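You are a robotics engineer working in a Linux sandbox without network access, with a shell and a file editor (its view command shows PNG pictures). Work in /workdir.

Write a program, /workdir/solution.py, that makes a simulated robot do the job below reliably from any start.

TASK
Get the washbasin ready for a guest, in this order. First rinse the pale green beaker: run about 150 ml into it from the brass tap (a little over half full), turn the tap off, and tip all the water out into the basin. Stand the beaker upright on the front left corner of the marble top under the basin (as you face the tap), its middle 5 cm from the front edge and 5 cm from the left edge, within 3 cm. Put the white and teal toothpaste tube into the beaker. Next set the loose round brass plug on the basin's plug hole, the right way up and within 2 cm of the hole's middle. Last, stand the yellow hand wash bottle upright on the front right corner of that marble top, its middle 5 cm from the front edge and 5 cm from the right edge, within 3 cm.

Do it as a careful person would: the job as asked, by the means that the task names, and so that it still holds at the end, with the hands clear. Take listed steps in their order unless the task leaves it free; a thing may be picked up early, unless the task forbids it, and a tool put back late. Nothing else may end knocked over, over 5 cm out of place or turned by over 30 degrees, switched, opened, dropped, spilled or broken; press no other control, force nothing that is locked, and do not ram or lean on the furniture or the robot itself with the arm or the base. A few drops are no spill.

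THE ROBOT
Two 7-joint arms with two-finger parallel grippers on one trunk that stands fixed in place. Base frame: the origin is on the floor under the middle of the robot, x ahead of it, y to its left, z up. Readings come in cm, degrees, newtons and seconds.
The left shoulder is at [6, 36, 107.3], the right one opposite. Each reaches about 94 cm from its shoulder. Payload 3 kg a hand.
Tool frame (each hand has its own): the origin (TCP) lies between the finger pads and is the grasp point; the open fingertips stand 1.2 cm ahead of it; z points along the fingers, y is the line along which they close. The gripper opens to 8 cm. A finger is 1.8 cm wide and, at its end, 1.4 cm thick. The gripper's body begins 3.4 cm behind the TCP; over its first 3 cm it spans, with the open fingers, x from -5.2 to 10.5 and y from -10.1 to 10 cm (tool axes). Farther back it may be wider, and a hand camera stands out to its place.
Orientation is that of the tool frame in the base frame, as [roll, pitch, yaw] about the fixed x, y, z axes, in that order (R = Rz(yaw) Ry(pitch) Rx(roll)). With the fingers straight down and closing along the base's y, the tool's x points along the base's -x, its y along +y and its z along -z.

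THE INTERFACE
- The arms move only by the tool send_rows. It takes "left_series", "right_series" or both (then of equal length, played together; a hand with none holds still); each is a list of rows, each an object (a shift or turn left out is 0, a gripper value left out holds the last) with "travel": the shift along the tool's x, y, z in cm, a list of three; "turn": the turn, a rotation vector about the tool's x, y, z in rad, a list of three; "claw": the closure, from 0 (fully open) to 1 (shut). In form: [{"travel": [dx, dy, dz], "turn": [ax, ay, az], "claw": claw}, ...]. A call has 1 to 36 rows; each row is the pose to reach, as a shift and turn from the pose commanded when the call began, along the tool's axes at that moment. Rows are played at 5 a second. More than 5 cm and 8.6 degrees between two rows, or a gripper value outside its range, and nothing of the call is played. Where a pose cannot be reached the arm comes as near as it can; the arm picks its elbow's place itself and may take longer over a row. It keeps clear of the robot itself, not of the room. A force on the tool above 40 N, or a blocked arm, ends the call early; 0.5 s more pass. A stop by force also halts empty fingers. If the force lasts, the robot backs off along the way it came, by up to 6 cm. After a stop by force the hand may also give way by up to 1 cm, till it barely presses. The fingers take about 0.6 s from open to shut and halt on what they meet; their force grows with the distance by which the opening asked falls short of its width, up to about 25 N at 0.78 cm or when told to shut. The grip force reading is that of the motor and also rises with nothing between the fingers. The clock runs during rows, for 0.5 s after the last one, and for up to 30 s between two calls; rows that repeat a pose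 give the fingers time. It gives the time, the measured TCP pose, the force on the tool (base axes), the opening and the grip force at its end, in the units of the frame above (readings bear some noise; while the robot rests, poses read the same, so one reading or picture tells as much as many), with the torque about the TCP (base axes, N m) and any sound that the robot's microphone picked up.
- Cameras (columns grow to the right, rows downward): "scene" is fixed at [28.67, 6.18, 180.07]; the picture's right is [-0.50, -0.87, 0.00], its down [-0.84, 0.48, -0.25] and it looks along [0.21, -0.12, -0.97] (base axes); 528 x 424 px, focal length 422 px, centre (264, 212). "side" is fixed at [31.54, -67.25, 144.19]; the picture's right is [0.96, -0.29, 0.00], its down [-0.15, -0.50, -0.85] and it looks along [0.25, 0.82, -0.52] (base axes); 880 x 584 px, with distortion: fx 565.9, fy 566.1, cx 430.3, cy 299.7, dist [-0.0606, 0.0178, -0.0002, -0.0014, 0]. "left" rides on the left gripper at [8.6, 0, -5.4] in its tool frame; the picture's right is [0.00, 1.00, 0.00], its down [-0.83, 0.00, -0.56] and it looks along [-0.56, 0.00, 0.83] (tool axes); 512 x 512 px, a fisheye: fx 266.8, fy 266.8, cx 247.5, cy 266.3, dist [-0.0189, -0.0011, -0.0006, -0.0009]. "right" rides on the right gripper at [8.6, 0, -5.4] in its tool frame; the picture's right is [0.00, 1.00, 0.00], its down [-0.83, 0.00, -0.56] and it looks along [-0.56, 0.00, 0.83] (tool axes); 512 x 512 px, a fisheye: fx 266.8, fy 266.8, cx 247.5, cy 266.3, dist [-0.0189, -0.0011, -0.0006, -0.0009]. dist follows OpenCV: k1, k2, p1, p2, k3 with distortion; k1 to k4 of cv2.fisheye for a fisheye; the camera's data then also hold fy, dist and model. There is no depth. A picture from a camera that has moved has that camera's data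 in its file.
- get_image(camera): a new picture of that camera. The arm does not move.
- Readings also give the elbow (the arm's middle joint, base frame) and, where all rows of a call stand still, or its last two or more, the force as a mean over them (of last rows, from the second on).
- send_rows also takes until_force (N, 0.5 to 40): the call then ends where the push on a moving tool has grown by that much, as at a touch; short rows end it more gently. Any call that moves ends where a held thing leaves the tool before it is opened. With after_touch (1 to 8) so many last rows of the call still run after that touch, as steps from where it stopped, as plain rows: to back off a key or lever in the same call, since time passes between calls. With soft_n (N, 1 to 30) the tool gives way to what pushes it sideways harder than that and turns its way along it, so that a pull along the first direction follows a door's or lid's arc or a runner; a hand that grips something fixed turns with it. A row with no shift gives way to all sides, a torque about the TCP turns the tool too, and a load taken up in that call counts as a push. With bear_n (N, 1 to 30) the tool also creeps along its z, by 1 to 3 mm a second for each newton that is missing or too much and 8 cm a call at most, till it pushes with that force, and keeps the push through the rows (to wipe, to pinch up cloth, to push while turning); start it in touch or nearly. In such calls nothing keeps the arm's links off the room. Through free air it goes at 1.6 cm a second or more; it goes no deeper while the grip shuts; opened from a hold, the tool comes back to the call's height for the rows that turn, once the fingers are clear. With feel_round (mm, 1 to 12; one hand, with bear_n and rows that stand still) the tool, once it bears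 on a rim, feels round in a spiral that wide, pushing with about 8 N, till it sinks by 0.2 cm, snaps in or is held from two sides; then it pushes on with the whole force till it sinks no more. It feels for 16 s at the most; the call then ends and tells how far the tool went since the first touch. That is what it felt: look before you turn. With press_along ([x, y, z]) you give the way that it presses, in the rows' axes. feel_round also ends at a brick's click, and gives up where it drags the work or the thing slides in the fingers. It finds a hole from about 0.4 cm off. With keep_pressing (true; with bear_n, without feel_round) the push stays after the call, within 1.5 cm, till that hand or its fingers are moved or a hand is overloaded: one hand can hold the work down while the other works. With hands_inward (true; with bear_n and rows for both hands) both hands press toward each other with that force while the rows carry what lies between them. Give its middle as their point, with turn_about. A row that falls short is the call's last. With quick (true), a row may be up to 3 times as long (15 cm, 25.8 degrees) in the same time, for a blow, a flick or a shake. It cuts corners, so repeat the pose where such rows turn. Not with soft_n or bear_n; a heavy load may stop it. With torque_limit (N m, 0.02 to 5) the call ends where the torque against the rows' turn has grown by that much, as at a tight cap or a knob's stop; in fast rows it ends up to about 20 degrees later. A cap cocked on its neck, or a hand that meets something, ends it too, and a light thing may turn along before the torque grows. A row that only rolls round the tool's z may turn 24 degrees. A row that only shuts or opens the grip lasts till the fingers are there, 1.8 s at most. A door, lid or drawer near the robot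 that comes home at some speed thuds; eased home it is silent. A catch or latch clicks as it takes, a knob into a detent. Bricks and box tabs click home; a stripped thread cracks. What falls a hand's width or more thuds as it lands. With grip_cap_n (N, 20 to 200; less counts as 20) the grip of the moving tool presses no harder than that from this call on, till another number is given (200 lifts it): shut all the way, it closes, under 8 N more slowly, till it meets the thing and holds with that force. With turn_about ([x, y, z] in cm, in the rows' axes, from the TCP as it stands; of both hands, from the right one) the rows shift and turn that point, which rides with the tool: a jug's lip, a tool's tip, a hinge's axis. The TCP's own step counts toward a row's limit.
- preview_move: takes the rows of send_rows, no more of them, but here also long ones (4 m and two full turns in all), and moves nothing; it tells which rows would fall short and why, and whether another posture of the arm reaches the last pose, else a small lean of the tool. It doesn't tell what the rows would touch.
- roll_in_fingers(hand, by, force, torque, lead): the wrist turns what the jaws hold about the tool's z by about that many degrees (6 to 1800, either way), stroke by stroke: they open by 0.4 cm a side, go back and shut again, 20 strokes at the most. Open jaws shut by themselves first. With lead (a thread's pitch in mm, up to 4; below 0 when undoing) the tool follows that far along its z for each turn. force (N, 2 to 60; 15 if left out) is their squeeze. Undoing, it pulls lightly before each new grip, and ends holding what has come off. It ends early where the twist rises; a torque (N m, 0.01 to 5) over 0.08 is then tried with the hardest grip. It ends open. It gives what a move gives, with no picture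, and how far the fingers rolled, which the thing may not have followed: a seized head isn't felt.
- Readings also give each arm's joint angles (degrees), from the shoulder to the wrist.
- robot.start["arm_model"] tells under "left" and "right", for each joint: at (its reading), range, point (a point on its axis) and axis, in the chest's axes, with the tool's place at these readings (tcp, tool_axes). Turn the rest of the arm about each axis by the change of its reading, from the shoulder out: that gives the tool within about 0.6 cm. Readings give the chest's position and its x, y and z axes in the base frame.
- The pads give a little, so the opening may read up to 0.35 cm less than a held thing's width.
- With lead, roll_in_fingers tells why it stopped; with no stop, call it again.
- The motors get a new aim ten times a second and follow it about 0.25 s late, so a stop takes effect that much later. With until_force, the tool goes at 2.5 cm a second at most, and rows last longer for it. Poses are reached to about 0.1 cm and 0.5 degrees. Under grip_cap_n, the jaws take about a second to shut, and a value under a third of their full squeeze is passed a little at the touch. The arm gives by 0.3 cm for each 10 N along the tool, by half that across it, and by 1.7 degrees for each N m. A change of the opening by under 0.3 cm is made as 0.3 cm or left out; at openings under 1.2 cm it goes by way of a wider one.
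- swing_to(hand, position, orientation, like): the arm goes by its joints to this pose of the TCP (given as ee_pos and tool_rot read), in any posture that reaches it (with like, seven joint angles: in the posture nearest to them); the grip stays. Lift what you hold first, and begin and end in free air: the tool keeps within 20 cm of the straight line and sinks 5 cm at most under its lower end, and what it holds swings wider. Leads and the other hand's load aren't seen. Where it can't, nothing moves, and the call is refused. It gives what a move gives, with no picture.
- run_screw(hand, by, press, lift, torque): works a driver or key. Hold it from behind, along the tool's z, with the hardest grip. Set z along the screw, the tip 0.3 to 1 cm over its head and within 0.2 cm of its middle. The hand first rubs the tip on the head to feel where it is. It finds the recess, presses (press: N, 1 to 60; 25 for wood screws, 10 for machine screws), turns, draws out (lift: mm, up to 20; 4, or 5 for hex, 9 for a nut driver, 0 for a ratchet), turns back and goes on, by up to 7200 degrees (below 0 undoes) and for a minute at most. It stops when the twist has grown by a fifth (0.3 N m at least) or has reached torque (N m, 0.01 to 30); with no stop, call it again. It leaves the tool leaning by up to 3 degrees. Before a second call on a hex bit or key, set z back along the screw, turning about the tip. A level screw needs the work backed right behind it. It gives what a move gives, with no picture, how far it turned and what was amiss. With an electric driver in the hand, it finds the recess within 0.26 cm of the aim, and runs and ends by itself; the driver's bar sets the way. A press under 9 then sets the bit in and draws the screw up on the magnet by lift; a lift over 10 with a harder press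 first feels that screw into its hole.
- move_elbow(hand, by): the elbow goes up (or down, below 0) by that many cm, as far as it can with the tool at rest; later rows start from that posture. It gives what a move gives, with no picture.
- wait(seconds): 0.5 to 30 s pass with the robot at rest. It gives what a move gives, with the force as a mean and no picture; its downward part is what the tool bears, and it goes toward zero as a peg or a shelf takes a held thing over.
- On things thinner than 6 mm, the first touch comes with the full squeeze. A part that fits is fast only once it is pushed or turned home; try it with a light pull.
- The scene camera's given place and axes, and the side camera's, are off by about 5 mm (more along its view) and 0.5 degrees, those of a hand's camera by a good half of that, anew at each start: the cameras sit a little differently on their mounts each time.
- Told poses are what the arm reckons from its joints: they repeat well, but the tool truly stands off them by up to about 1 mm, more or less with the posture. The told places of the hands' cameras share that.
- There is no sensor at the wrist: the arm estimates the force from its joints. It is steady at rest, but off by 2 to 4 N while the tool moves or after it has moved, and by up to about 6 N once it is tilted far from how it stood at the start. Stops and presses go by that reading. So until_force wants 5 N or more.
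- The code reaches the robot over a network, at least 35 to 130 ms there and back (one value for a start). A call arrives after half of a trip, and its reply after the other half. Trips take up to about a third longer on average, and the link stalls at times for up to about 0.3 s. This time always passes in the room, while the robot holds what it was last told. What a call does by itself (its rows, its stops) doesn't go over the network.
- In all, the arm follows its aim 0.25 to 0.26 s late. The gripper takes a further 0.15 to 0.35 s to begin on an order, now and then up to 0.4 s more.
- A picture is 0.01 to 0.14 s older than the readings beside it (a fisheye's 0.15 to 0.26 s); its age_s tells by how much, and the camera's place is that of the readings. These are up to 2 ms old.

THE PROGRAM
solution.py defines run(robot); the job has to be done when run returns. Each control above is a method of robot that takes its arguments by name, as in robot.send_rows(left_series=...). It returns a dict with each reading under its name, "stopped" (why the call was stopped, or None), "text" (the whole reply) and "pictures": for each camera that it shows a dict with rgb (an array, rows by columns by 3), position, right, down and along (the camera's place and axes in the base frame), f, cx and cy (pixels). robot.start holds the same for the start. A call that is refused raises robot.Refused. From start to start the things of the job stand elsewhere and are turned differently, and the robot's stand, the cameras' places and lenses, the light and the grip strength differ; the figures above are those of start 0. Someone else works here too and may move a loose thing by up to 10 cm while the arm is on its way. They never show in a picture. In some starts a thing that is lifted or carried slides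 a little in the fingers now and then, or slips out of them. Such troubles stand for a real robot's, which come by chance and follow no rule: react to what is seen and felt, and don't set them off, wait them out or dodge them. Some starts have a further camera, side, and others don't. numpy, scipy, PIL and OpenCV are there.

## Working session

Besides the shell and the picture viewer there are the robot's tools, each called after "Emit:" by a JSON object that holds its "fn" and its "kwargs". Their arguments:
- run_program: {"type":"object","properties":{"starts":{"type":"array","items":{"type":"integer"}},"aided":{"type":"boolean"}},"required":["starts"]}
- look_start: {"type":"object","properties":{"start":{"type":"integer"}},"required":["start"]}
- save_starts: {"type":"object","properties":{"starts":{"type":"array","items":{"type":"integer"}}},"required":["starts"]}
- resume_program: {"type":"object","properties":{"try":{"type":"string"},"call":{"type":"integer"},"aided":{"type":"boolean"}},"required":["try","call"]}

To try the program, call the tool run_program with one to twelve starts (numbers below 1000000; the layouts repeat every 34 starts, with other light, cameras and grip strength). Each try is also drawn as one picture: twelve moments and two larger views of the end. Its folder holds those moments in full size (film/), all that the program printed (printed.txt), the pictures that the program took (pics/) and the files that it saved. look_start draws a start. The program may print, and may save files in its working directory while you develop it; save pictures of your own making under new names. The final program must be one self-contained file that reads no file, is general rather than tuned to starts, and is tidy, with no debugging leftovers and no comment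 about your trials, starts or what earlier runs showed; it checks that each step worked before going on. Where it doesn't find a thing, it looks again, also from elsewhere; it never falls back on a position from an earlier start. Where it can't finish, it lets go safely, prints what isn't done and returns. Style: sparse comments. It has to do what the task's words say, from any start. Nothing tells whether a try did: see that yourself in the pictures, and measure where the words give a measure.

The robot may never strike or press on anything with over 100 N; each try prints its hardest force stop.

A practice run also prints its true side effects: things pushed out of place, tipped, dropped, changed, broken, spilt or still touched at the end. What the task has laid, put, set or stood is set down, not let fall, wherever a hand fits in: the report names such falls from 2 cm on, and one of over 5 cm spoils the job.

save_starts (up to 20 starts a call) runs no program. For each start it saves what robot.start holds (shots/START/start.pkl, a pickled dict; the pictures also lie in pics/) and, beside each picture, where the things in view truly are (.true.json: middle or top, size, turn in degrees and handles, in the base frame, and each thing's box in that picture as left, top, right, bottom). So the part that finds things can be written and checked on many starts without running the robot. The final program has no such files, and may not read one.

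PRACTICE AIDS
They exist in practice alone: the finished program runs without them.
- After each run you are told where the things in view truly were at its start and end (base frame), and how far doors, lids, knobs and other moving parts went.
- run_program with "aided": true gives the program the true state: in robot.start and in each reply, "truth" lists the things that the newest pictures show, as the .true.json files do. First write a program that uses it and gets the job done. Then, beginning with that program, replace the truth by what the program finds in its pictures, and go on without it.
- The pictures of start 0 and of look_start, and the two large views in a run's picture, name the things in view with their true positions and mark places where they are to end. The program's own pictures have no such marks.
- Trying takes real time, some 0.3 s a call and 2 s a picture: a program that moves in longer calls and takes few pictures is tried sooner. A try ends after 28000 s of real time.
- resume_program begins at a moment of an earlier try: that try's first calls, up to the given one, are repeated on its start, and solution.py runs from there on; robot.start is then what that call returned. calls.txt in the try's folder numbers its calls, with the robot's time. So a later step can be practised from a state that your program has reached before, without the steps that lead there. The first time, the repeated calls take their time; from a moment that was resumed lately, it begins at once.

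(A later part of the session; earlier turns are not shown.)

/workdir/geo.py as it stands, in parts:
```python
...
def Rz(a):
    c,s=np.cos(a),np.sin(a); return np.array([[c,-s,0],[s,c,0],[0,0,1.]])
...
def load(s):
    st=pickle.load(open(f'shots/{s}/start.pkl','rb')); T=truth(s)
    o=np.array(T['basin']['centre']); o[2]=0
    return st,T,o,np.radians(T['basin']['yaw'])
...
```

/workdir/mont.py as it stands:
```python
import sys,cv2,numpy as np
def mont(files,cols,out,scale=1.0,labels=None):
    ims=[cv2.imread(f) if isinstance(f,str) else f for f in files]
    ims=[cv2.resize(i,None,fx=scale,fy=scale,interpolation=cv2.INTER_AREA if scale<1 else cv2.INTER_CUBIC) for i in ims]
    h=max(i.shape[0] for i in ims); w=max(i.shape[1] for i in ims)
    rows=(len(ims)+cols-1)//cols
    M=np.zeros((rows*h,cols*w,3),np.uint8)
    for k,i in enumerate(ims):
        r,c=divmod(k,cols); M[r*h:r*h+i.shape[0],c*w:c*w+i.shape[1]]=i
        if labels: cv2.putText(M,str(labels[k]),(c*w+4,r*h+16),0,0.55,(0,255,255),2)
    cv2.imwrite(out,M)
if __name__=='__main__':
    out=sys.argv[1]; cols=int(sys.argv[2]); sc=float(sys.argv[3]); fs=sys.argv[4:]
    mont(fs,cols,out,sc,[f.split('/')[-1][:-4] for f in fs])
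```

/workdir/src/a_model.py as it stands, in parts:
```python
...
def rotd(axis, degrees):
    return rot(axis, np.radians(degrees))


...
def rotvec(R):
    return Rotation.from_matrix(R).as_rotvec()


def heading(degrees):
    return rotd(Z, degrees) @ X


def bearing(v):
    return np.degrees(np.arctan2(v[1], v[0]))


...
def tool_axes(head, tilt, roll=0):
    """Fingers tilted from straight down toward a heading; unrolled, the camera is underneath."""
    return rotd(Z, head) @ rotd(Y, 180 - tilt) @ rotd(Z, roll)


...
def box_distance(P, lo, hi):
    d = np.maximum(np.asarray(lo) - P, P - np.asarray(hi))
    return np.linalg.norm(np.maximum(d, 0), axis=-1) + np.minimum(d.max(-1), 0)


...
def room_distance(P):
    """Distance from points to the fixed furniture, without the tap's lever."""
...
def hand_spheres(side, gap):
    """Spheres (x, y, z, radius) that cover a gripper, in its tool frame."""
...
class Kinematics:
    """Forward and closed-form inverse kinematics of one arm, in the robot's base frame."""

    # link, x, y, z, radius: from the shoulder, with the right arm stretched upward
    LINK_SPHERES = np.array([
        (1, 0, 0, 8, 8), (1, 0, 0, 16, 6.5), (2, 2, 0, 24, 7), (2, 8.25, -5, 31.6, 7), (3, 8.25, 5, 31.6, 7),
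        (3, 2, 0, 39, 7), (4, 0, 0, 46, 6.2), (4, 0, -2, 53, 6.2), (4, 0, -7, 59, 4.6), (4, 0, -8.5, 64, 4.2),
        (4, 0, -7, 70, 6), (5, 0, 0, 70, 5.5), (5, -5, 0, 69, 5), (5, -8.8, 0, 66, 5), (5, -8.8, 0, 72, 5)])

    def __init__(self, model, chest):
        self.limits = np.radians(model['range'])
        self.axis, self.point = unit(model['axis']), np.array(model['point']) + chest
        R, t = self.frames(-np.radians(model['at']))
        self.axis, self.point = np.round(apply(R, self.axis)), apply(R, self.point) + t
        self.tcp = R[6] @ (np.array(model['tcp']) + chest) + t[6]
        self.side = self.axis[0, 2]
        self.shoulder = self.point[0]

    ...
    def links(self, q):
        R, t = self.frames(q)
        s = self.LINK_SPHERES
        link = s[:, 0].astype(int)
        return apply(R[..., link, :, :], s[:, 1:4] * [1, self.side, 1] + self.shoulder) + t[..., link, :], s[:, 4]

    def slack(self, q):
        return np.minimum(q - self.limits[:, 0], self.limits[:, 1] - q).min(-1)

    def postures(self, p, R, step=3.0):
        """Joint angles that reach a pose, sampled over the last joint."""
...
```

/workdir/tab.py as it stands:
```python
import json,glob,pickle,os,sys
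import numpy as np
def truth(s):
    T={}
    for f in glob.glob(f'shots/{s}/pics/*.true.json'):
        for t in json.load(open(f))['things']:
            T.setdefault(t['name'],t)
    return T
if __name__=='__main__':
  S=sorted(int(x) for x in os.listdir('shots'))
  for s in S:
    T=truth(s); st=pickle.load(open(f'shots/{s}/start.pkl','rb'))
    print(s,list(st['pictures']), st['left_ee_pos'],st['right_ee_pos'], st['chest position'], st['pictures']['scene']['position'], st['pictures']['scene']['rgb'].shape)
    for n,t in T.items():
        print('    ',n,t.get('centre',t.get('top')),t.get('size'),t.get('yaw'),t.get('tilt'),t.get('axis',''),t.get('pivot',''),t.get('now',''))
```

View /workdir/v/a.png

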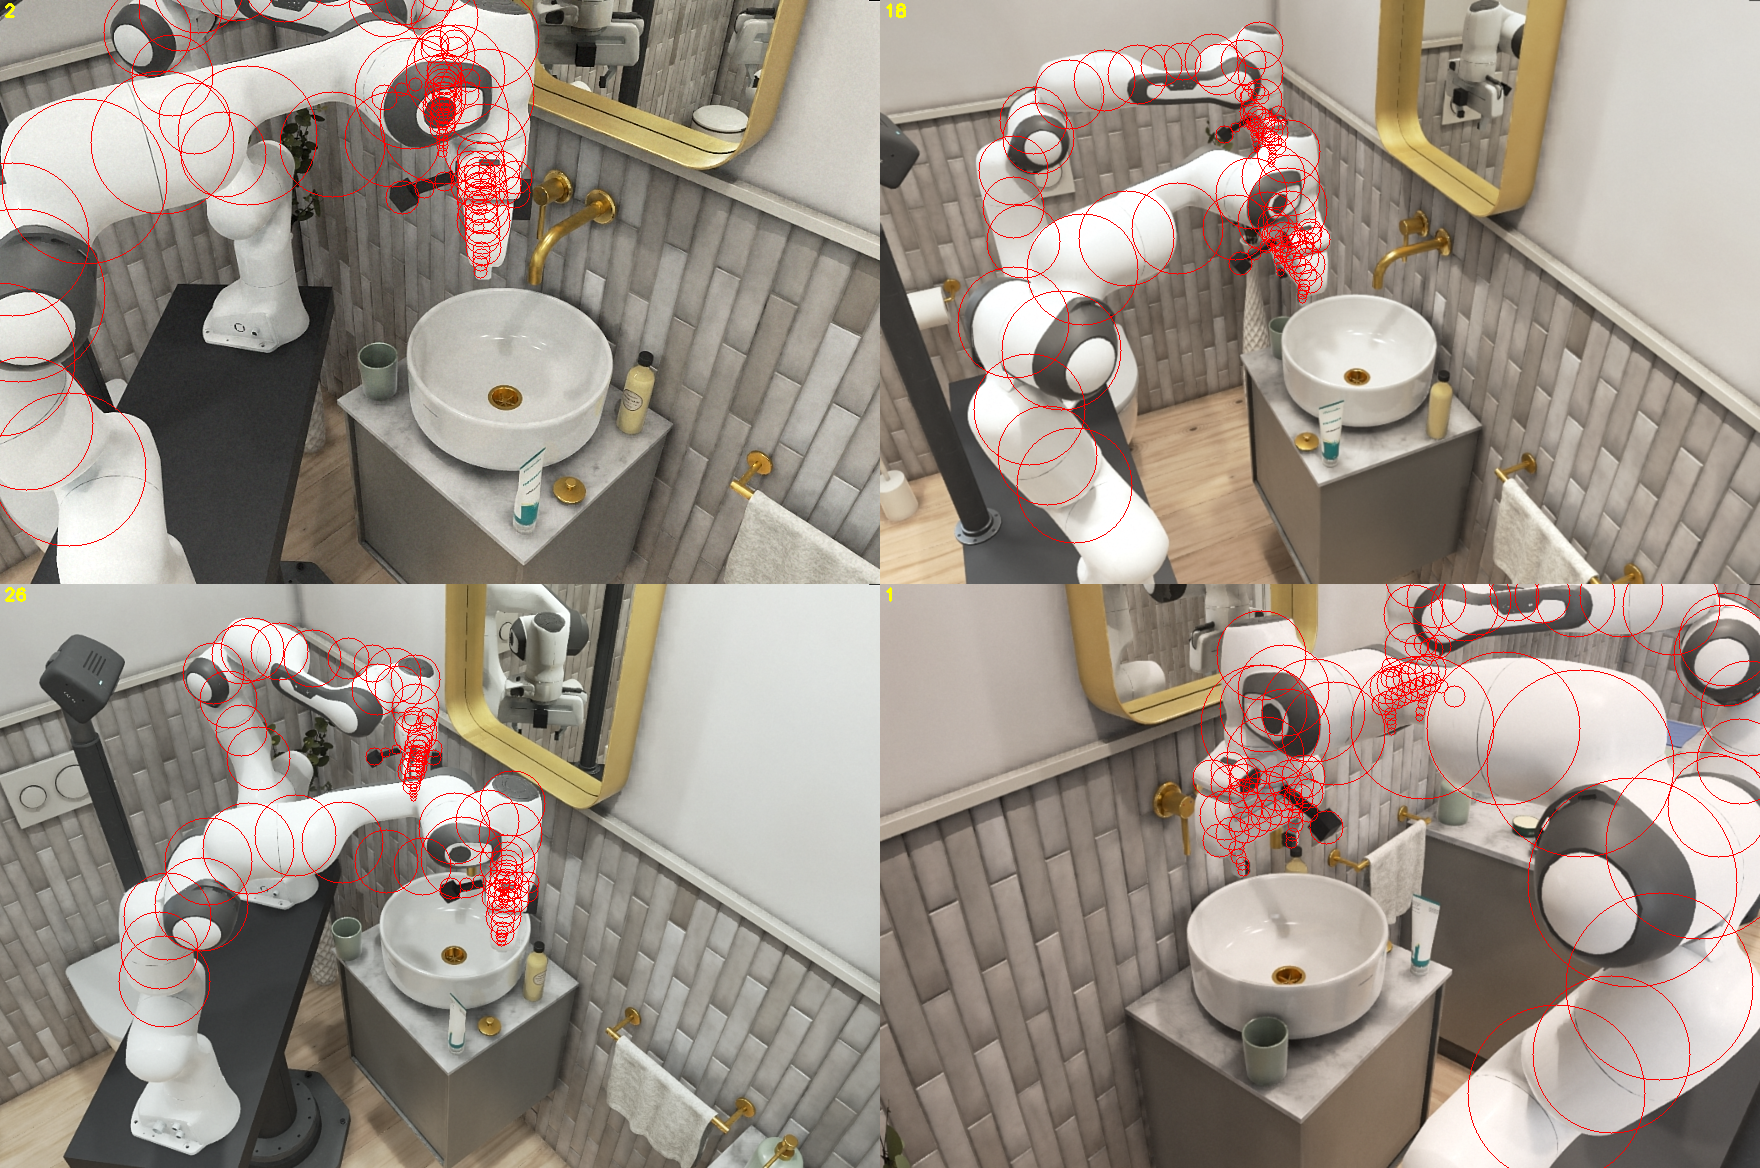

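```bash
cd /workdir; python3 - <<'E'
import re
s=open('src/a_model.py').read()
a=s.index("        (3, 2, 0, 39, 7)"); b=s.index("    def __init__(self, model")
s=s[:a]+"""        (3, 2, 0, 39, 7), (4, 0, 0, 46, 6.2), (4, 0, 2, 53, 6.2), (4, 0, 7, 59, 4.6), (4, 0, 8.5, 64, 4.2),
        (4, 0, 7, 70, 6), (5, 0, 0, 70, 5.5), (5, -5, 0, 69, 5), (5, -8.8, 0, 66, 4.8), (5, -8.8, 0, 72, 5)])

"""+s[b:]
open('src/a_model.py','w').write(s)
E
cat > surv.py <<'E'
from geo import *
import sys; sys.path.insert(0,'src')
from a_model import *
ST={}
for s in range(34):
    st,T,o,y=load(s); key=(round(o[0]),round(o[1]),round(np.degrees(y)))
    if key not in ST: ST[key]=(s,st,o,y)
KEYS=sorted(ST,key=lambda k:(k[2],k[0],k[1]))
st=ST[KEYS[0]][1]
K={h:Kinematics(st['arm_model'][h],np.array(st['chest position'])) for h in('left','right')}
def feas(h,key,p,R,gap=8):
    s,st,o,y=ST[key]; k=K[h]; Rv=Rz(y)
    Q=k.postures(o+Rv@p,Rv@R)
    if not len(Q): return -1
    C,r=k.links(Q); d=(room_distance((C-o)@Rv)-r).min(1)
    tb=(box_distance(C,(-22,-51,60),(17.5,51,74))-r).min(1)
    sc=np.degrees(k.slack(Q)); sc=np.minimum(sc,np.degrees(Q[:,3])-27)
    sc[(d<1)|(tb<1)|(C[:,3:5,2].mean(1)<105)]=-1
    return sc.max()
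def hand_clear(h,p,R,gap):
    hs=hand_spheres(K[h].side,gap); return (room_distance(p+hs[:,:3]@R.T)-hs[:,3]).min()
def row(h,p,hd,tilt,roll,gap=8):
    R=tool_axes(hd,tilt,roll); p=np.array(p,float)
    print(f'{h} {p} head {hd:4.0f} tilt {tilt} roll {roll:3d} clear {hand_clear(h,p,R,gap):5.1f} |',' '.join('%3d'%feas(h,k,p,R) for k in KEYS))
if __name__=='__main__':
    print(KEYS,[ST[k][0] for k in KEYS])
    print('lever')
    for hd in(-20,-35,-50):
        for tilt,roll in((90,0),(70,0),(50,0),(90,180),(70,180)): row('left',(15.6,7.9,104.7),hd,tilt,roll,4)
    print('beaker goal right')
    for hd in(10,-10,-30):
        for tilt,roll in((45,0),(60,0),(70,180),(90,180)): row('right',(-16.2,17.85,84),hd,tilt,roll)
    print('fill right')
    for hd in(0,30,60):
        for tilt,roll in((45,0),(60,0),(90,180)): row('right',(2,-2,99),hd,tilt,roll)
    print('beaker left')
    for p in((-6.9,19.7,84),(-17.9,13.6,84)):
      for dh in(0,):
        for tilt,roll in((30,0),(45,0),(60,0),(70,180),(90,180)): row('left',p,bearing(p)-180+dh,tilt,roll)
E
python3 surv.py
```

```text
[(55, -1, 0), (55, 4, 0), (60, -6, 0), (60, 4, 0), (65, -1, 0), (65, 4, 0), (70, 4, 0), (54, 10, 45), (54, 18, 45), (61, 18, 45), (61, 25, 45)] [5, 29, 3, 1, 0, 4, 18, 2, 33, 28, 16]
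lever
left [ 15.6   7.9 104.7] head  -20 tilt 90 roll   0 clear   1.8 |  -1  -1  -1  -1  -1  -1  -1  34  29  31  18
left [ 15.6   7.9 104.7] head  -20 tilt 70 roll   0 clear   1.4 |  17  15  22  18  23  21  29  31  26  27  23
left [ 15.6   7.9 104.7] head  -20 tilt 50 roll   0 clear  -1.2 |  49  52  50  53  50  50  52  32  30  43  39
left [ 15.6   7.9 104.7] head  -20 tilt 90 roll 180 clear   1.8 |  -1  -1  -1  -1  -1  -1  -1  34  29  31  18
left [ 15.6   7.9 104.7] head  -20 tilt 70 roll 180 clear  -0.2 |  17  15  22  18  23  21  29  36  33  40  30
left [ 15.6   7.9 104.7] head  -35 tilt 90 roll   0 clear   1.2 |   4  10   2  14  13  20  28  18   5   4  -1
left [ 15.6   7.9 104.7] head  -35 tilt 70 roll   0 clear   1.3 |  22  26  25  31  36  40  49  21  17  18  15
left [ 15.6   7.9 104.7] head  -35 tilt 50 roll   0 clear  -1.2 |  57  60  48  63  57  58  53  34  35  45  45
left [ 15.6   7.9 104.7] head  -35 tilt 90 roll 180 clear   1.2 |   4  10   2  14  13  20  29  18   5   4  -1
left [ 15.6   7.9 104.7] head  -35 tilt 70 roll 180 clear  -0.2 |  22  26  25  31  36  40  49  28  20  20  15
left [ 15.6   7.9 104.7] head  -50 tilt 90 roll   0 clear  -1.0 |  33  39  34  44  47  51  50  -1  -1  -1   1
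left [ 15.6   7.9 104.7] head  -50 tilt 70 roll   0 clear  -1.2 |  48  53  51  58  57  63  53  14  14  14  18
left [ 15.6   7.9 104.7] head  -50 tilt 50 roll   0 clear  -1.7 |  60  56  59  64  60  63  53  36  36  45  45
left [ 15.6   7.9 104.7] head  -50 tilt 90 roll 180 clear  -1.0 |  34  42  36  48  49  51  50  -1  -1  -1   1
left [ 15.6   7.9 104.7] head  -50 tilt 70 roll 180 clear  -1.2 |  48  53  51  58  57  61  52  14  14  14  18
beaker goal right
right [-16.2   17.85  84.  ] head   10 tilt 45 roll   0 clear   0.7 |  37  41  35  40  36  40  41  22  28  29  38
right [-16.2   17.85  84.  ] head   10 tilt 60 roll   0 clear   1.4 |  26  25  24  25  25  25  25   0   6   2   8
right [-16.2   17.85  84.  ] head   10 tilt 70 roll 180 clear   1.4 |  55  59  53  56  54  54  51  -1   2  -1  -1
right [-16.2   17.85  84.  ] head   10 tilt 90 roll 180 clear   1.4 |  54  52  53  50  48  47  44  25  24  18  19
right [-16.2   17.85  84.  ] head  -10 tilt 45 roll   0 clear   2.6 |  37  34  40  34  37  34  34  33  36  37  30
right [-16.2   17.85  84.  ] head  -10 tilt 60 roll   0 clear   2.6 |  24  22  25  22  25  23  22  28  33  26  34
right [-16.2   17.85  84.  ] head  -10 tilt 70 roll 180 clear   2.5 |  57  51  58  51  54  47  44  31  37  27  37
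right [-16.2   17.85  84.  ] head  -10 tilt 90 roll 180 clear   2.3 |  47  41  51  42  46  39  37  36  42  38  40
right [-16.2   17.85  84.  ] head  -30 tilt 45 roll   0 clear   4.1 |  28  25  31  25  29  25  25  36  38  36  41
right [-16.2   17.85  84.  ] head  -30 tilt 60 roll   0 clear   2.6 |  19  17  22  18  19  18  18  27  27  26  25
right [-16.2   17.85  84.  ] head  -30 tilt 70 roll 180 clear   4.0 |  51  43  55  41  46  37  33  39  50  55  55
right [-16.2   17.85  84.  ] head  -30 tilt 90 roll 180 clear   2.0 |  41  32  45  28  35  25  21  41  53  54  50
fill right
right [ 2. -2. 99.] head    0 tilt 45 roll   0 clear   0.1 |  45  45  46  46  45  46  47  52  49  52  49
right [ 2. -2. 99.] head    0 tilt 60 roll   0 clear   2.0 |  33  34  37  34  33  33  33  26  30  38  41
right [ 2. -2. 99.] head    0 tilt 90 roll 180 clear   4.0 |  45  50  33  49  40  47  46  -1  -1  -1  -1
right [ 2. -2. 99.] head   30 tilt 45 roll   0 clear   0.2 |  47  50  50  50  50  52  49  61  57  61  52
right [ 2. -2. 99.] head   30 tilt 60 roll   0 clear   2.1 |  23  25  23  26  27  29  34  58  56  59  51
right [ 2. -2. 99.] head   30 tilt 90 roll 180 clear   4.1 |  -1   1  -1  -1  -1  -1  -1  47  42  48  45
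right [ 2. -2. 99.] head   60 tilt 45 roll   0 clear   0.1 |  46  51  50  59  57  62  61  70  66  51  34
right [ 2. -2. 99.] head   60 tilt 60 roll   0 clear   2.0 |  46  42  50  51  59  56  59  69  66  52  39
right [ 2. -2. 99.] head   60 tilt 90 roll 180 clear   3.6 |  33  27  46  33  45  40  45  55  59  49  38
beaker left
left [-6.9 19.7 84. ] head  -71 tilt 30 roll   0 clear   1.7 |  28  26  38  34  45  43  53  13   8  19  19
left [-6.9 19.7 84. ] head  -71 tilt 45 roll   0 clear   2.4 |  28  25  38  33  43  42  51   3   0  10  13
left [-6.9 19.7 84. ] head  -71 tilt 60 roll   0 clear   2.4 |  28  25  39  33  43  42  51  -1  -1   2   8
left [-6.9 19.7 84. ] head  -71 tilt 70 roll 180 clear   2.3 |  28  26  38  34  43  42  52   5  -1   6   9
left [-6.9 19.7 84. ] head  -71 tilt 90 roll 180 clear   2.3 |  30  30  39  38  46  46  55   6   1   7   9
left [-17.9  13.6  84. ] head  -37 tilt 30 roll   0 clear   3.3 |  21  18  32  25  35  32  38  16  22  26  21
left [-17.9  13.6  84. ] head  -37 tilt 45 roll   0 clear   4.0 |  10   8  16  14  19  20  25  16  21  26  16
left [-17.9  13.6  84. ] head  -37 tilt 60 roll   0 clear   3.5 |  -1  -1  -1   1  -1   5  10  15  22  26  17
left [-17.9  13.6  84. ] head  -37 tilt 70 roll 180 clear   3.9 |   4   8  -1   9   1   9  11  18  15  22  19
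left [-17.9  13.6  84. ] head  -37 tilt 90 roll 180 clear   2.5 |  12  10  19  16  23  22  29  23  14  18  12
```

```bash
cd /workdir; cat > xlib.py <<'E'
import sys,os,pickle,time
sys.path.insert(0,'/workdir/src'); sys.path.insert(0,'/workdir')
from a_model import *
np.set_printoptions(precision=2,suppress=True,linewidth=200)
class XR:
    def __init__(s,robot,o,yaw):
        s.robot=robot; s.o=np.array([o[0],o[1],0.]); s.Rv=rotd(Z,yaw); s.r=robot.start; s.log=[]; s.pics=[]
    def pose(s,h):
        return (np.array(s.r[h+'_ee_pos'])-s.o)@s.Rv, s.Rv.T@Rotation.from_euler('xyz',s.r[h+'_tool_rot'],degrees=True).as_matrix()
    def call(s,name,**k):
        q0={h:s.r[h+'_joint angles'] for h in('left','right')}
        r=getattr(s.robot,name)(**k); 
        if 'left_ee_pos' in r: s.r=r
        s.log.append((name,k,q0,{a:b for a,b in r.items() if a not in('pictures','truth')}))
        return r
    def move(s,h,p=None,R=None,step=3.,turn=6.,claw=None,quiet=False,**k):
        p0,R0=s.pose(h); p=p0 if p is None else np.array(p,float); R=R0 if R is None else R
        w=rotvec(R0.T@R); d=R0.T@(p-p0)
        n=int(min(36,max(1,np.ceil(np.linalg.norm(d)/step),np.ceil(np.degrees(np.linalg.norm(w))/turn))))
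        rows=[dict(travel=(d*i/n).tolist(),turn=(w*i/n).tolist()) for i in range(1,n+1)]
        if claw is not None:
            for r in rows: r['claw']=claw
        r=s.call('send_rows',**{h+'_series':rows},**k)
        p1,R1=s.pose(h)
        if not quiet: print(f"{r['time_s']:.1f} {h} n{n} at",p1,'err',p1-p,np.degrees(rotvec(R.T@R1)),'q',r[h+'_joint angles'],'F',r[h+'_contact_force'],'gap',r[h+'_finger_gap'],r[h+'_gripper_force'],r['stopped'] or '')
        return r
    def claw(s,h,c,**k):
        r=s.call('send_rows',**{h+'_series':[dict(claw=c)]*3},**k)
        print(f"{r['time_s']:.1f} {h} claw",c,'F',r[h+'_contact_force'],'gap',r[h+'_finger_gap'],r[h+'_gripper_force'],r['stopped'] or '')
        return r
    def pic(s,c):
        r=s.robot.get_image(camera=c); s.pics.append((c,r['pictures'][c],r.get('truth'))); return r
    def save(s):
        pickle.dump((s.log,s.pics),open('xlog.pkl','wb'))
def thing(r,n):
    t=r['truth']
    if isinstance(t,dict): t=t['things']
    return [x for x in t if x['name']==n][0]
E
cat > solution.py <<'E'
import sys; sys.path.insert(0,'/workdir')
from xlib import *
def run(robot):
    b=thing(robot.start,'basin'); x=XR(robot,b['centre'],b['yaw'])
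    c=(np.array(thing(robot.start,'rinsing beaker')['centre'])-x.o)@x.Rv
    try:
        r=x.move('left',(-8,30,118),tool_axes(-35,30)); print(r['text']); print(list(r), list(r['pictures']))
        x.move('left',(0,30,112),tool_axes(-35,70))
        R=tool_axes(-25,50)
        x.move('right',(-25,5,108),tool_axes(-10,25))
        g=np.array([c[0],c[1],84.3])-0.5*heading(-25)
        x.move('right',g+[0,0,12]-4*heading(-25),R)
        x.move('right',g+[0,0,12]-4*heading(-25),R)
        x.pic('right')
        x.move('right',g-6*R[:,2],R)
        x.pic('right'); x.pic('side')
        r=x.move('right',g,R,step=0.6,until_force=6); print(r['text'])
        x.pic('right')
        for i in range(3): print(x.call('wait',seconds=1)['right_contact_force'])
        x.claw('right',1)
        x.pic('right')
        x.move('right',g+[0,0,4],R,step=1)
        x.move('right',g+[0,0,18],R)
        x.pic('right')
        x.move('right',(-4,0,102),tool_axes(30,50))
        x.move('right',(1.5,-2.5,98.5),tool_axes(45,50))
        x.pic('right'); x.pic('side'); x.pic('left')
        for t in (0.5,0.5,0.5,1,1,1,2,2,2,5,5): r=x.call('wait',seconds=t); print(t,r['time_s'],r['right_contact_force'],r['right_wrist_torque'])
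        print(r['text'])
    finally: x.save()
E
```

```text
(no output)
```

Emit:
{"fn": "run_program", "kwargs": {"starts": [0], "aided": true}}

```text
start 0: the program ran to its end; ended at 58 s after 35 calls; force stops 0; side effects: beaker is still touched; picture: runs/003_start0/film.png
truly, at the start (base frame, cm): rinsing beaker middle [47.5, 13.0, 81.0], turned -178.0 degrees; basin middle [65.4, -0.6, 83.9], turned 0.0 degrees; vanity top middle [64.6, -1.1, 76.0], turned 0.0 degrees; toothpaste tube middle [49.0, -20.0, 84.8], turned 0.0 degrees; basin plug middle [59.0, -21.0, 78.1], turned 0.0 degrees; plug hole top [65.4, -0.6, 78.7], turned 0.0 degrees; hand wash bottle middle [78.6, -19.1, 85.0], turned -84.0 degrees; temperature knob middle [82.0, 7.3, 112.2], turned to 0.0 degrees (shut -45.0, open 45.0); tap lever middle [81.0, 7.3, 107.1], turned to 0.0 degrees (shut 0.0, open 48.0); bottle cap middle [78.6, -19.1, 93.0], turned -84.0 degrees
truly, at the end (base frame, cm): rinsing beaker middle [67.3, -2.7, 95.2], turned -108.0 degrees; basin middle [65.4, -0.6, 83.9], turned 0.0 degrees; vanity top middle [64.6, -1.1, 76.0], turned 0.0 degrees; toothpaste tube middle [49.0, -20.0, 84.8], turned 0.0 degrees; basin plug middle [59.0, -21.0, 78.1], turned 0.0 degrees; plug hole top [65.4, -0.6, 78.7], turned 0.0 degrees; hand wash bottle middle [78.6, -19.1, 85.0], turned -84.0 degrees; tap lever middle [81.0, 7.3, 107.1], turned to 0.0 degrees (shut 0.0, open 48.0); bottle cap middle [78.6, -19.1, 93.0], turned -84.0 degrees; temperature knob middle [82.0, 7.3, 112.2], turned to 0.0 degrees (shut -45.0, open 45.0)
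truly, parts that move: temperature knob turns from -45 (shut) to 45 (open) degrees: 0 at the start, 0 to 0 on the way, 0 at the end; tap lever turns from 0 (shut) to 48 (open) degrees: 0 at the start, 0 to 0 on the way, 0 at the end; vanity drawer slides from 0 (shut) to 300 (open) mm: 0 at the start, 0 to 0 on the way, 0 at the end
.6, 155.0]
right_contact_force: [-0.5, 0.6, -0.5]
right_wrist_torque: [-0.21, 0.06, -0.3]
right_finger_gap: 8.0
right_gripper_force: 0.0
right_joint angles: [107.5, 54.7, -53.2, 109.6, -15.4, 35.0, 106.4]
right_elbow: [3.69, -6.71, 121.49]
right joints allow a turn about the tool's z of: [50.0, -340.0]
chest position: [0.0, -0.01, 107.31]
chest axes: [[1.0, 0.0, 0.0], [0.0, 1.0, 0.0], [0.0, 0.0, 1.0]]
[-0.5, 0.5, -0.6]
[-0.5, 0.6, -0.5]
[-0.5, 0.5, -0.5]
22.7 right claw 1 F [-0.4, 0.5, -0.5] gap 6.98 25.2 
24.4 right n5 at [-18.34  13.78  88.22] err [ 0.01 -0.03 -0.08] [ 0.15 -0.   -0.13] q [111.5, 52.7, -58.0, 110.9, -12.6, 36.8, 101.8] F [-0.9, 1.6, -3.9] gap 6.98 25.4 
26.1 right n5 at [-18.36  13.83 102.33] err [-0.01  0.02  0.03] [ 0.05  0.1  -0.13] q [119.3, 40.0, -68.4, 109.9, -17.5, 47.8, 95.0] F [0.3, -0.6, -2.6] gap 6.94 25.1 
29.1 right n10 at [ -3.96   0.01 102.07] err [0.04 0.01 0.07] [-0.12 -0.5   0.06] q [70.5, 22.1, -50.3, 124.4, -55.1, -20.2, 62.0] F [-0.2, 2.4, -2.7] gap 6.98 24.8 
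30.3 right n3 at [ 1.44 -2.51 98.47] err [-0.06 -0.01 -0.03] [ 0.05  0.2  -0.13] q [37.5, 32.8, -26.9, 104.3, -81.8, -32.8, 71.1] F [-1.6, 2.6, -3.2] gap 6.98 25.2 
0.5 31.8 [-1.0, 2.0, -3.3] [-0.25, -0.03, -0.46]
0.5 33.0 [-1.0, 2.0, -3.4] [-0.23, -0.05, -0.47]
0.5 34.1 [-1.1, 2.0, -3.4] [-0.25, -0.04, -0.46]
1 35.8 [-0.9, 2.1, -3.3] [-0.26, -0.03, -0.47]
1 37.4 [-1.1, 2.1, -3.4] [-0.26, -0.04, -0.47]
1 39.0 [-1.0, 2.1, -3.3] [-0.24, -0.04, -0.46]
2 41.6 [-1.0, 2.0, -3.4] [-0.24, -0.03, -0.47]
2 44.3 [-1.0, 1.9, -3.3] [-0.24, -0.03, -0.44]
2 46.9 [-1.1, 2.1, -3.2] [-0.24, -0.03, -0.47]
5 52.5 [-1.0, 2.1, -3.4] [-0.25, -0.03, -0.47]
5 58.2 [-1.0, 2.0, -3.3] [-0.24, -0.03, -0.46]
time_s: 58.2
left_ee_pos: [65.42, 29.36, 111.97]
left_tool_rot: [-179.9, 69.9, 145.0]
left_contact_force: [-0.7, 0.8, -1.2]
left_mean force: [-0.67, 0.78, -1.24]
left_wrist_torque: [-0.22, -0.28, -0.09]
left_finger_gap: 8.0
left_gripper_force: 0.1
left_joint angles: [47.5, -8.1, -42.5, 131.0, 109.3, 27.3, -128.2]
left_elbow: [11.19, 38.59, 139.4]
right_ee_pos: [66.86, -3.12, 98.42]
right_tool_rot: [-179.8, 49.8, -134.8]
right_contact_force: [-1.0, 2.0, -3.3]
right_mean force: [-1.01, 1.99, -3.38]
right_wrist_torque: [-0.24, -0.03, -0.46]
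right_finger_gap: 6.98
right_gripper_force: 24.6
right_joint angles: [37.5, 32.8, -26.9, 104.3, -81.7, -32.7, 71.1]
right_elbow: [26.81, -24.8, 129.91]
chest position: [0.0, -0.01, 107.31]
chest axes: [[1.0, 0.0, 0.0], [0.0, 1.0, 0.0], [0.0, 0.0, 1.0]]
```

```bash
cd /workdir; ls runs/003_start0 runs/003_start0/*/ | head -60; grep -E "^[0-9.]+ (left|right)|^\[" runs/003_start0/printed.txt | head -14; head -5 runs/003_start0/calls.txt; python3 -c "
import pickle
l,p=pickle.load(open('runs/003_start0/xlog.pkl','rb'))
print([(e[1]['seconds'],e[3].get('right_mean force')) for e in l if e[0]=='wait'])
"; python3 mont.py v/a.png 4 0.9 runs/003_start0/pics/*right.png runs/003_start0/pics/*left.png
```

```text
runs/003_start0:
calls.txt
film
film.png
pics
printed.txt
solution.py
xlog.pkl

runs/003_start0/film/:
00_0s.png
01_8s.png
02_16s.png
03_21s.png
04_26s.png
05_32s.png
06_32s.png
07_37s.png
08_44s.png
09_53s.png
10_58s.png
11_58s.png

runs/003_start0/pics/:
000_left.json
000_left.png
000_right.json
000_right.png
000_scene.json
000_scene.png
000_side.json
000_side.png
007_right.json
007_right.png
009_right.json
009_right.png
010_side.json
010_side.png
013_right.json
013_right.png
019_right.json
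019_right.png
023_right.json
023_right.png
026_right.json
026_right.png
027_side.json
027_side.png
028_left.json
028_left.png
2.5 left n8 at [ -8.03  30.01 118.01] err [-0.03  0.01  0.01] [-0.15 -0.    0.09] q [16.0, -21.6, -10.8, 133.9, 15.6, 42.0, -39.3] F [-1.3, 0.5, -2.4] gap 8.0 0.1 
['stopped', 'text', 'time_s', 'left_ee_pos', 'left_tool_rot', 'left_contact_force', 'left_wrist_torque', 'left_finger_gap', 'left_gripper_force', 'left_joint angles', 'left_elbow', 'right_ee_pos', 'right_tool_rot', 'right_contact_force', 'right_wrist_torque', 'right_finger_gap', 'right_gripper_force', 'right_joint angles', 'right_elbow', "left joints allow a turn about the tool's z of", 'chest position', 'chest axes', 'truth', 'pictures'] []
4.5 left n7 at [  0.05  29.93 112.01] err [ 0.05 -0.07  0.01] [ 0.08 -0.    0.1 ] q [47.7, -8.0, -42.7, 130.9, 109.6, 27.3, -128.6] F [-1.1, 0.5, -1.6] gap 8.0 0.1 
7.6 right n12 at [-25.     5.04 108.01] err [-0.    0.04  0.01] [-0.06  0.1   0.09] q [12.9, -10.5, 40.7, 130.6, -20.8, 48.0, 76.6] F [-0.7, -0.5, -1.3] gap 8.0 0.0 
10.0 right n6 at [-22.07  15.42  96.26] err [-0.09 -0.08 -0.04] [-0.05 -0.1  -0.13] q [91.6, 26.9, -29.8, 108.9, -46.1, 56.8, 118.8] F [0.1, 0.1, -0.2] gap 8.0 0.0 
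10.8 right n1 at [-21.87  15.5   96.33] err [ 0.11 -0.    0.03] [-0.15 -0.1  -0.13] q [91.4, 27.1, -29.9, 108.7, -46.0, 56.7, 118.5] F [-0.3, 0.2, -0.5] gap 8.0 0.0 
12.2 right n3 at [-22.59  15.75  88.21] err [-0.07 -0.    0.05] [ 0.21 -0.1   0.26] q [101.4, 40.4, -41.1, 109.0, -35.2, 46.8, 119.0] F [0.0, 0.2, 0.4] gap 8.0 0.0 
15.7 right n11 at [-18.39  13.86  84.24] err [-0.04  0.05 -0.06] [ 0.1  0.4 -0. ] q [107.5, 54.7, -53.2, 109.6, -15.4, 35.0, 106.4] F [-0.5, 0.6, -0.5] gap 8.0 0.0 
[-0.5, 0.5, -0.6]
[-0.5, 0.6, -0.5]
[-0.5, 0.5, -0.5]
22.7 right claw 1 F [-0.4, 0.5, -0.5] gap 6.98 25.2 
24.4 right n5 at [-18.34  13.78  88.22] err [ 0.01 -0.03 -0.08] [ 0.15 -0.   -0.13] q [111.5, 52.7, -58.0, 110.9, -12.6, 36.8, 101.8] F [-0.9, 1.6, -3.9] gap 6.98 25.4 
26.1 right n5 at [-18.36  13.83 102.33] err [-0.01  0.02  0.03] [ 0.05  0.1  -0.13] q [119.3, 40.0, -68.4, 109.9, -17.5, 47.8, 95.0] F [0.3, -0.6, -2.6] gap 6.94 25.1 
1 2.5 s send_rows
2 4.5 s send_rows
3 7.6 s send_rows
4 10.0 s send_rows
5 10.8 s send_rows
[(1, [-0.44, 0.52, -0.46]), (1, [-0.44, 0.52, -0.45]), (1, [-0.45, 0.51, -0.45]), (0.5, [-1.04, 2.05, -3.36]), (0.5, [-1.06, 2.03, -3.35]), (0.5, [-1.03, 2.04, -3.34]), (1, [-1.03, 2.03, -3.35]), (1, [-1.02, 2.03, -3.35]), (1, [-1.01, 2.02, -3.35]), (2, [-1.04, 2.02, -3.34]), (2, [-1.06, 2.02, -3.35]), (2, [-1.04, 2.01, -3.35]), (5, [-1.01, 2.0, -3.35]), (5, [-1.01, 1.99, -3.38])]
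```

View /workdir/runs/003_start0/film.png

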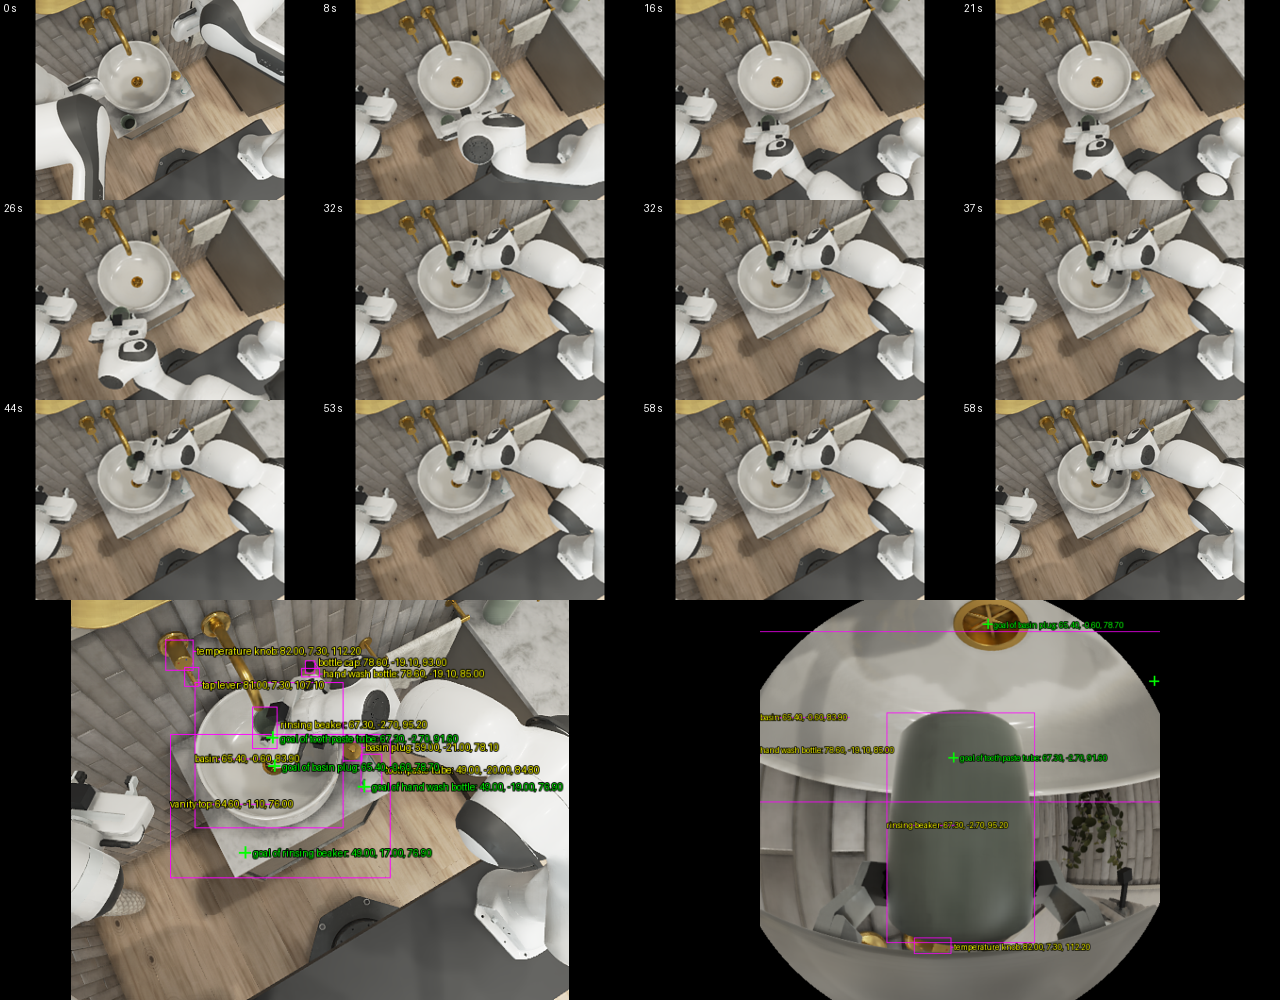

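```bash
cd /workdir; cat > solution.py <<'E'
import sys; sys.path.insert(0,'/workdir')
from xlib import *
def run(robot):
    x=XR(robot,(65.4,-0.6),0)
    def weigh(t=0.5):
        r=x.call('wait',seconds=t); return r['time_s'],r['right_mean force'][2]
    def lever():
        r=x.pic('left'); 
        try: return thing(r,'tap lever')['now'],thing(r,'temperature knob')['now']
        except Exception as e: return None
    try:
        x.move('right',(2.0,-2.3,97),tool_axes(45,50))
        R=tool_axes(-30,75); g=np.array([15.6,7.9,104.7])
        x.move('left',g-12*R[:,2],R,claw=0.5)
        x.pic('left')
        x.move('left',g-5*R[:,2],R)
        x.pic('left')
        x.move('left',g,R,step=.6,until_force=6)
        print(weigh(),lever())
        x.claw('left',1,grip_cap_n=20)
        print(weigh(),lever())
        p0,R0=x.pose('left')
        for a in (4,8,12,16,20):
            T=rotd(Y,a)
            x.move('left',LEVER_PIVOT+T@(p0-LEVER_PIVOT),T@R0,step=0.5,turn=3)
            w=[weigh() for i in range(3)]; print(a,w)
            if w[-1][1]<w[0][1]-0.1: x.pic('side'); x.pic('right')
            x.move('left',p0,R0,step=0.5,turn=3)
            print(weigh(),lever(),weigh())
        x.pic('side'); x.pic('scene')
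    finally: x.save()
E
```

```text
(no output)
```

Emit:
{"fn": "resume_program", "kwargs": {"try": "runs/003_start0", "call": 25, "aided": true}}

```text
start 0: the program ran to its end; ended at 90 s after 59 calls; force stops 0; side effects: tap lever is still touched; beaker is still touched; picture: runs/004_start0/film.png
truly, at the start (base frame, cm): rinsing beaker middle [47.5, 13.0, 81.0], turned -178.0 degrees; basin middle [65.4, -0.6, 83.9], turned 0.0 degrees; vanity top middle [64.6, -1.1, 76.0], turned 0.0 degrees; toothpaste tube middle [49.0, -20.0, 84.8], turned 0.0 degrees; basin plug middle [59.0, -21.0, 78.1], turned 0.0 degrees; plug hole top [65.4, -0.6, 78.7], turned 0.0 degrees; hand wash bottle middle [78.6, -19.1, 85.0], turned -84.0 degrees; temperature knob middle [82.0, 7.3, 112.2], turned to 0.0 degrees (shut -45.0, open 45.0); tap lever middle [81.0, 7.3, 107.1], turned to 0.0 degrees (shut 0.0, open 48.0); bottle cap middle [78.6, -19.1, 93.0], turned -84.0 degrees
truly, at the end (base frame, cm): rinsing beaker middle [67.8, -2.5, 93.8], turned -108.0 degrees; basin middle [65.4, -0.6, 83.9], turned 0.0 degrees; vanity top middle [64.6, -1.1, 76.0], turned 0.0 degrees; toothpaste tube middle [49.0, -20.0, 84.8], turned 0.0 degrees; basin plug middle [59.0, -21.0, 78.1], turned 0.0 degrees; plug hole top [65.4, -0.6, 78.7], turned 0.0 degrees; hand wash bottle middle [78.6, -19.1, 85.0], turned -84.0 degrees; tap lever middle [80.7, 7.4, 107.1], turned to 4.4 degrees (shut 0.0, open 48.0); temperature knob middle [82.0, 7.3, 112.2], turned to 0.9 degrees (shut -45.0, open 45.0); bottle cap middle [78.6, -19.1, 93.0], turned -84.0 degrees
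truly, parts that move: temperature knob turns from -45 (shut) to 45 (open) degrees: 0 at the start, -0.4 to 1 on the way, 0.9 at the end; tap lever turns from 0 (shut) to 48 (open) degrees: 0 at the start, 0 to 18.8 on the way, 4.4 at the end; vanity drawer slides from 0 (shut) to 300 (open) mm: 0 at the start, 0 to 0 on the way, 0 at the end
 106.05] err [-0.07  0.06  0.06] [0.19 0.1  0.1 ] q [52.0, 27.8, -35.1, 101.1, 147.8, 25.9, -137.7] F [-1.4, 0.3, -2.6] gap 4.0 0.1 
40.4 left n9 at [ 15.63   7.8  104.65] err [ 0.03 -0.1  -0.05] [ 0.18 -0.4   0.15] q [49.0, 37.7, -33.4, 89.0, 147.1, 24.3, -132.3] F [0.0, 2.0, -1.3] gap 4.0 0.1 
(41.5, -1.72) (0.0, 0.0)
43.9 left claw 1 F [-0.7, 1.7, -1.4] gap 1.15 16.2 
(45.0, -1.75) (0.3, -0.3)
46.1 left n2 at [ 15.34   7.77 104.65] err [ 0.13 -0.02  0.01] [-0.06  0.03  0.01] q [47.6, 36.9, -30.7, 88.3, 139.7, 20.7, -124.7] F [7.1, 1.0, -0.7] gap 1.15 16.2 
4 [(47.2, -1.76), (48.4, -1.79), (49.5, -1.81)]
50.5 left n2 at [ 15.41   7.77 104.66] err [-0.27 -0.02  0.03] [-0.05  0.2  -0.36] q [49.2, 37.4, -33.3, 89.3, 147.1, 23.9, -132.0] F [-3.6, 1.5, -2.2] gap 1.15 16.6 
(51.6, -1.88) (2.6, -0.1) (52.9, -1.9)
54.1 left n3 at [ 15.01   7.75 104.65] err [ 0.27 -0.04 -0.03] [-0.04 -0.17  0.64] q [46.3, 36.1, -28.3, 88.3, 131.3, 18.2, -116.8] F [5.5, 1.4, -1.3] gap 1.15 16.2 
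8 [(55.3, -1.99), (56.4, -2.08), (57.5, -2.16)]
59.0 left n3 at [ 15.37   7.78 104.66] err [-0.31 -0.01  0.03] [ 0.6   0.18 -0.75] q [48.7, 37.1, -32.8, 89.7, 146.4, 24.4, -131.4] F [-3.8, 2.6, -0.9] gap 1.15 16.7 
(60.1, -2.31) (3.4, -0.0) (61.4, -2.33)
62.8 left n4 at [ 14.56   7.75 104.72] err [ 0.29 -0.04 -0.04] [-0.32 -0.05  0.58] q [44.9, 34.9, -25.4, 88.9, 121.3, 15.8, -106.7] F [6.4, -0.4, -1.7] gap 1.15 16.2 
12 [(63.9, -2.52), (65.0, -2.66), (66.2, -2.81)]
67.9 left n4 at [ 15.32   7.84 104.67] err [-0.36  0.05  0.04] [ 0.18  0.09 -0.61] q [48.8, 37.0, -32.8, 89.6, 147.0, 24.1, -132.1] F [-5.8, 2.2, -1.9] gap 1.15 16.5 
(69.0, -3.07) (4.0, 0.5) (70.3, -3.09)
72.1 left n6 at [ 14.18   7.74 104.81] err [ 0.37 -0.05 -0.06] [-0.32 -0.24  0.72] q [43.7, 33.8, -23.2, 90.1, 111.1, 14.7, -96.5] F [7.2, -1.1, -0.7] gap 1.15 16.6 
16 [(73.2, -3.41), (74.3, -3.63), (75.5, -3.85)]
77.6 left n6 at [ 15.36   7.84 104.69] err [-0.32  0.05  0.06] [-0.02  0.19 -0.62] q [46.9, 36.4, -30.4, 89.2, 147.1, 23.1, -133.6] F [-5.1, 1.9, -1.5] gap 1.15 16.3 
(78.8, -4.25) (4.1, 0.9) (80.0, -4.26)
82.1 left n7 at [ 13.69   7.76 104.94] err [ 0.33 -0.03 -0.07] [-0.01 -0.21  0.68] q [41.5, 32.1, -20.0, 91.9, 99.6, 14.3, -85.3] F [7.6, 0.5, -3.0] gap 1.15 16.2 
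20 [(83.3, -4.3), (84.4, -4.3), (85.5, -4.3)]
87.5 left n7 at [ 15.34   7.83 104.7 ] err [-0.34  0.04  0.07] [-0.12  0.39 -0.65] q [44.3, 35.7, -27.0, 88.8, 147.2, 22.0, -135.5] F [-6.4, 2.3, -0.6] gap 1.15 16.7 
(88.7, -4.22) (4.5, 0.8) (90.0, -4.22)
```

```bash
cd /workdir; ls runs/004_start0/pics/*.png; P=runs/004_start0/pics; python3 - <<'E'
from mont import mont
import glob,cv2
P='runs/004_start0/pics/'
l=sorted(glob.glob(P+'*left.png')); s=sorted(glob.glob(P+'*side.png')); r=sorted(glob.glob(P+'*right.png'))
ims=[l[1],l[2],l[4],r[-1],cv2.imread(s[-2])[60:572,300:812],cv2.imread(sorted(glob.glob(P+'*scene.png'))[-1])[:,:512]]
mont(ims,3,'v/a.png',1)
E
```

```text
runs/004_start0/pics/034_left.png
runs/004_start0/pics/036_left.png
runs/004_start0/pics/040_left.png
runs/004_start0/pics/044_left.png
runs/004_start0/pics/052_left.png
runs/004_start0/pics/059_side.png
runs/004_start0/pics/060_right.png
runs/004_start0/pics/063_left.png
runs/004_start0/pics/070_side.png
runs/004_start0/pics/071_right.png
runs/004_start0/pics/075_left.png
runs/004_start0/pics/082_side.png
runs/004_start0/pics/083_right.png
runs/004_start0/pics/087_left.png
runs/004_start0/pics/097_left.png
runs/004_start0/pics/099_side.png
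runs/004_start0/pics/100_scene.png
```

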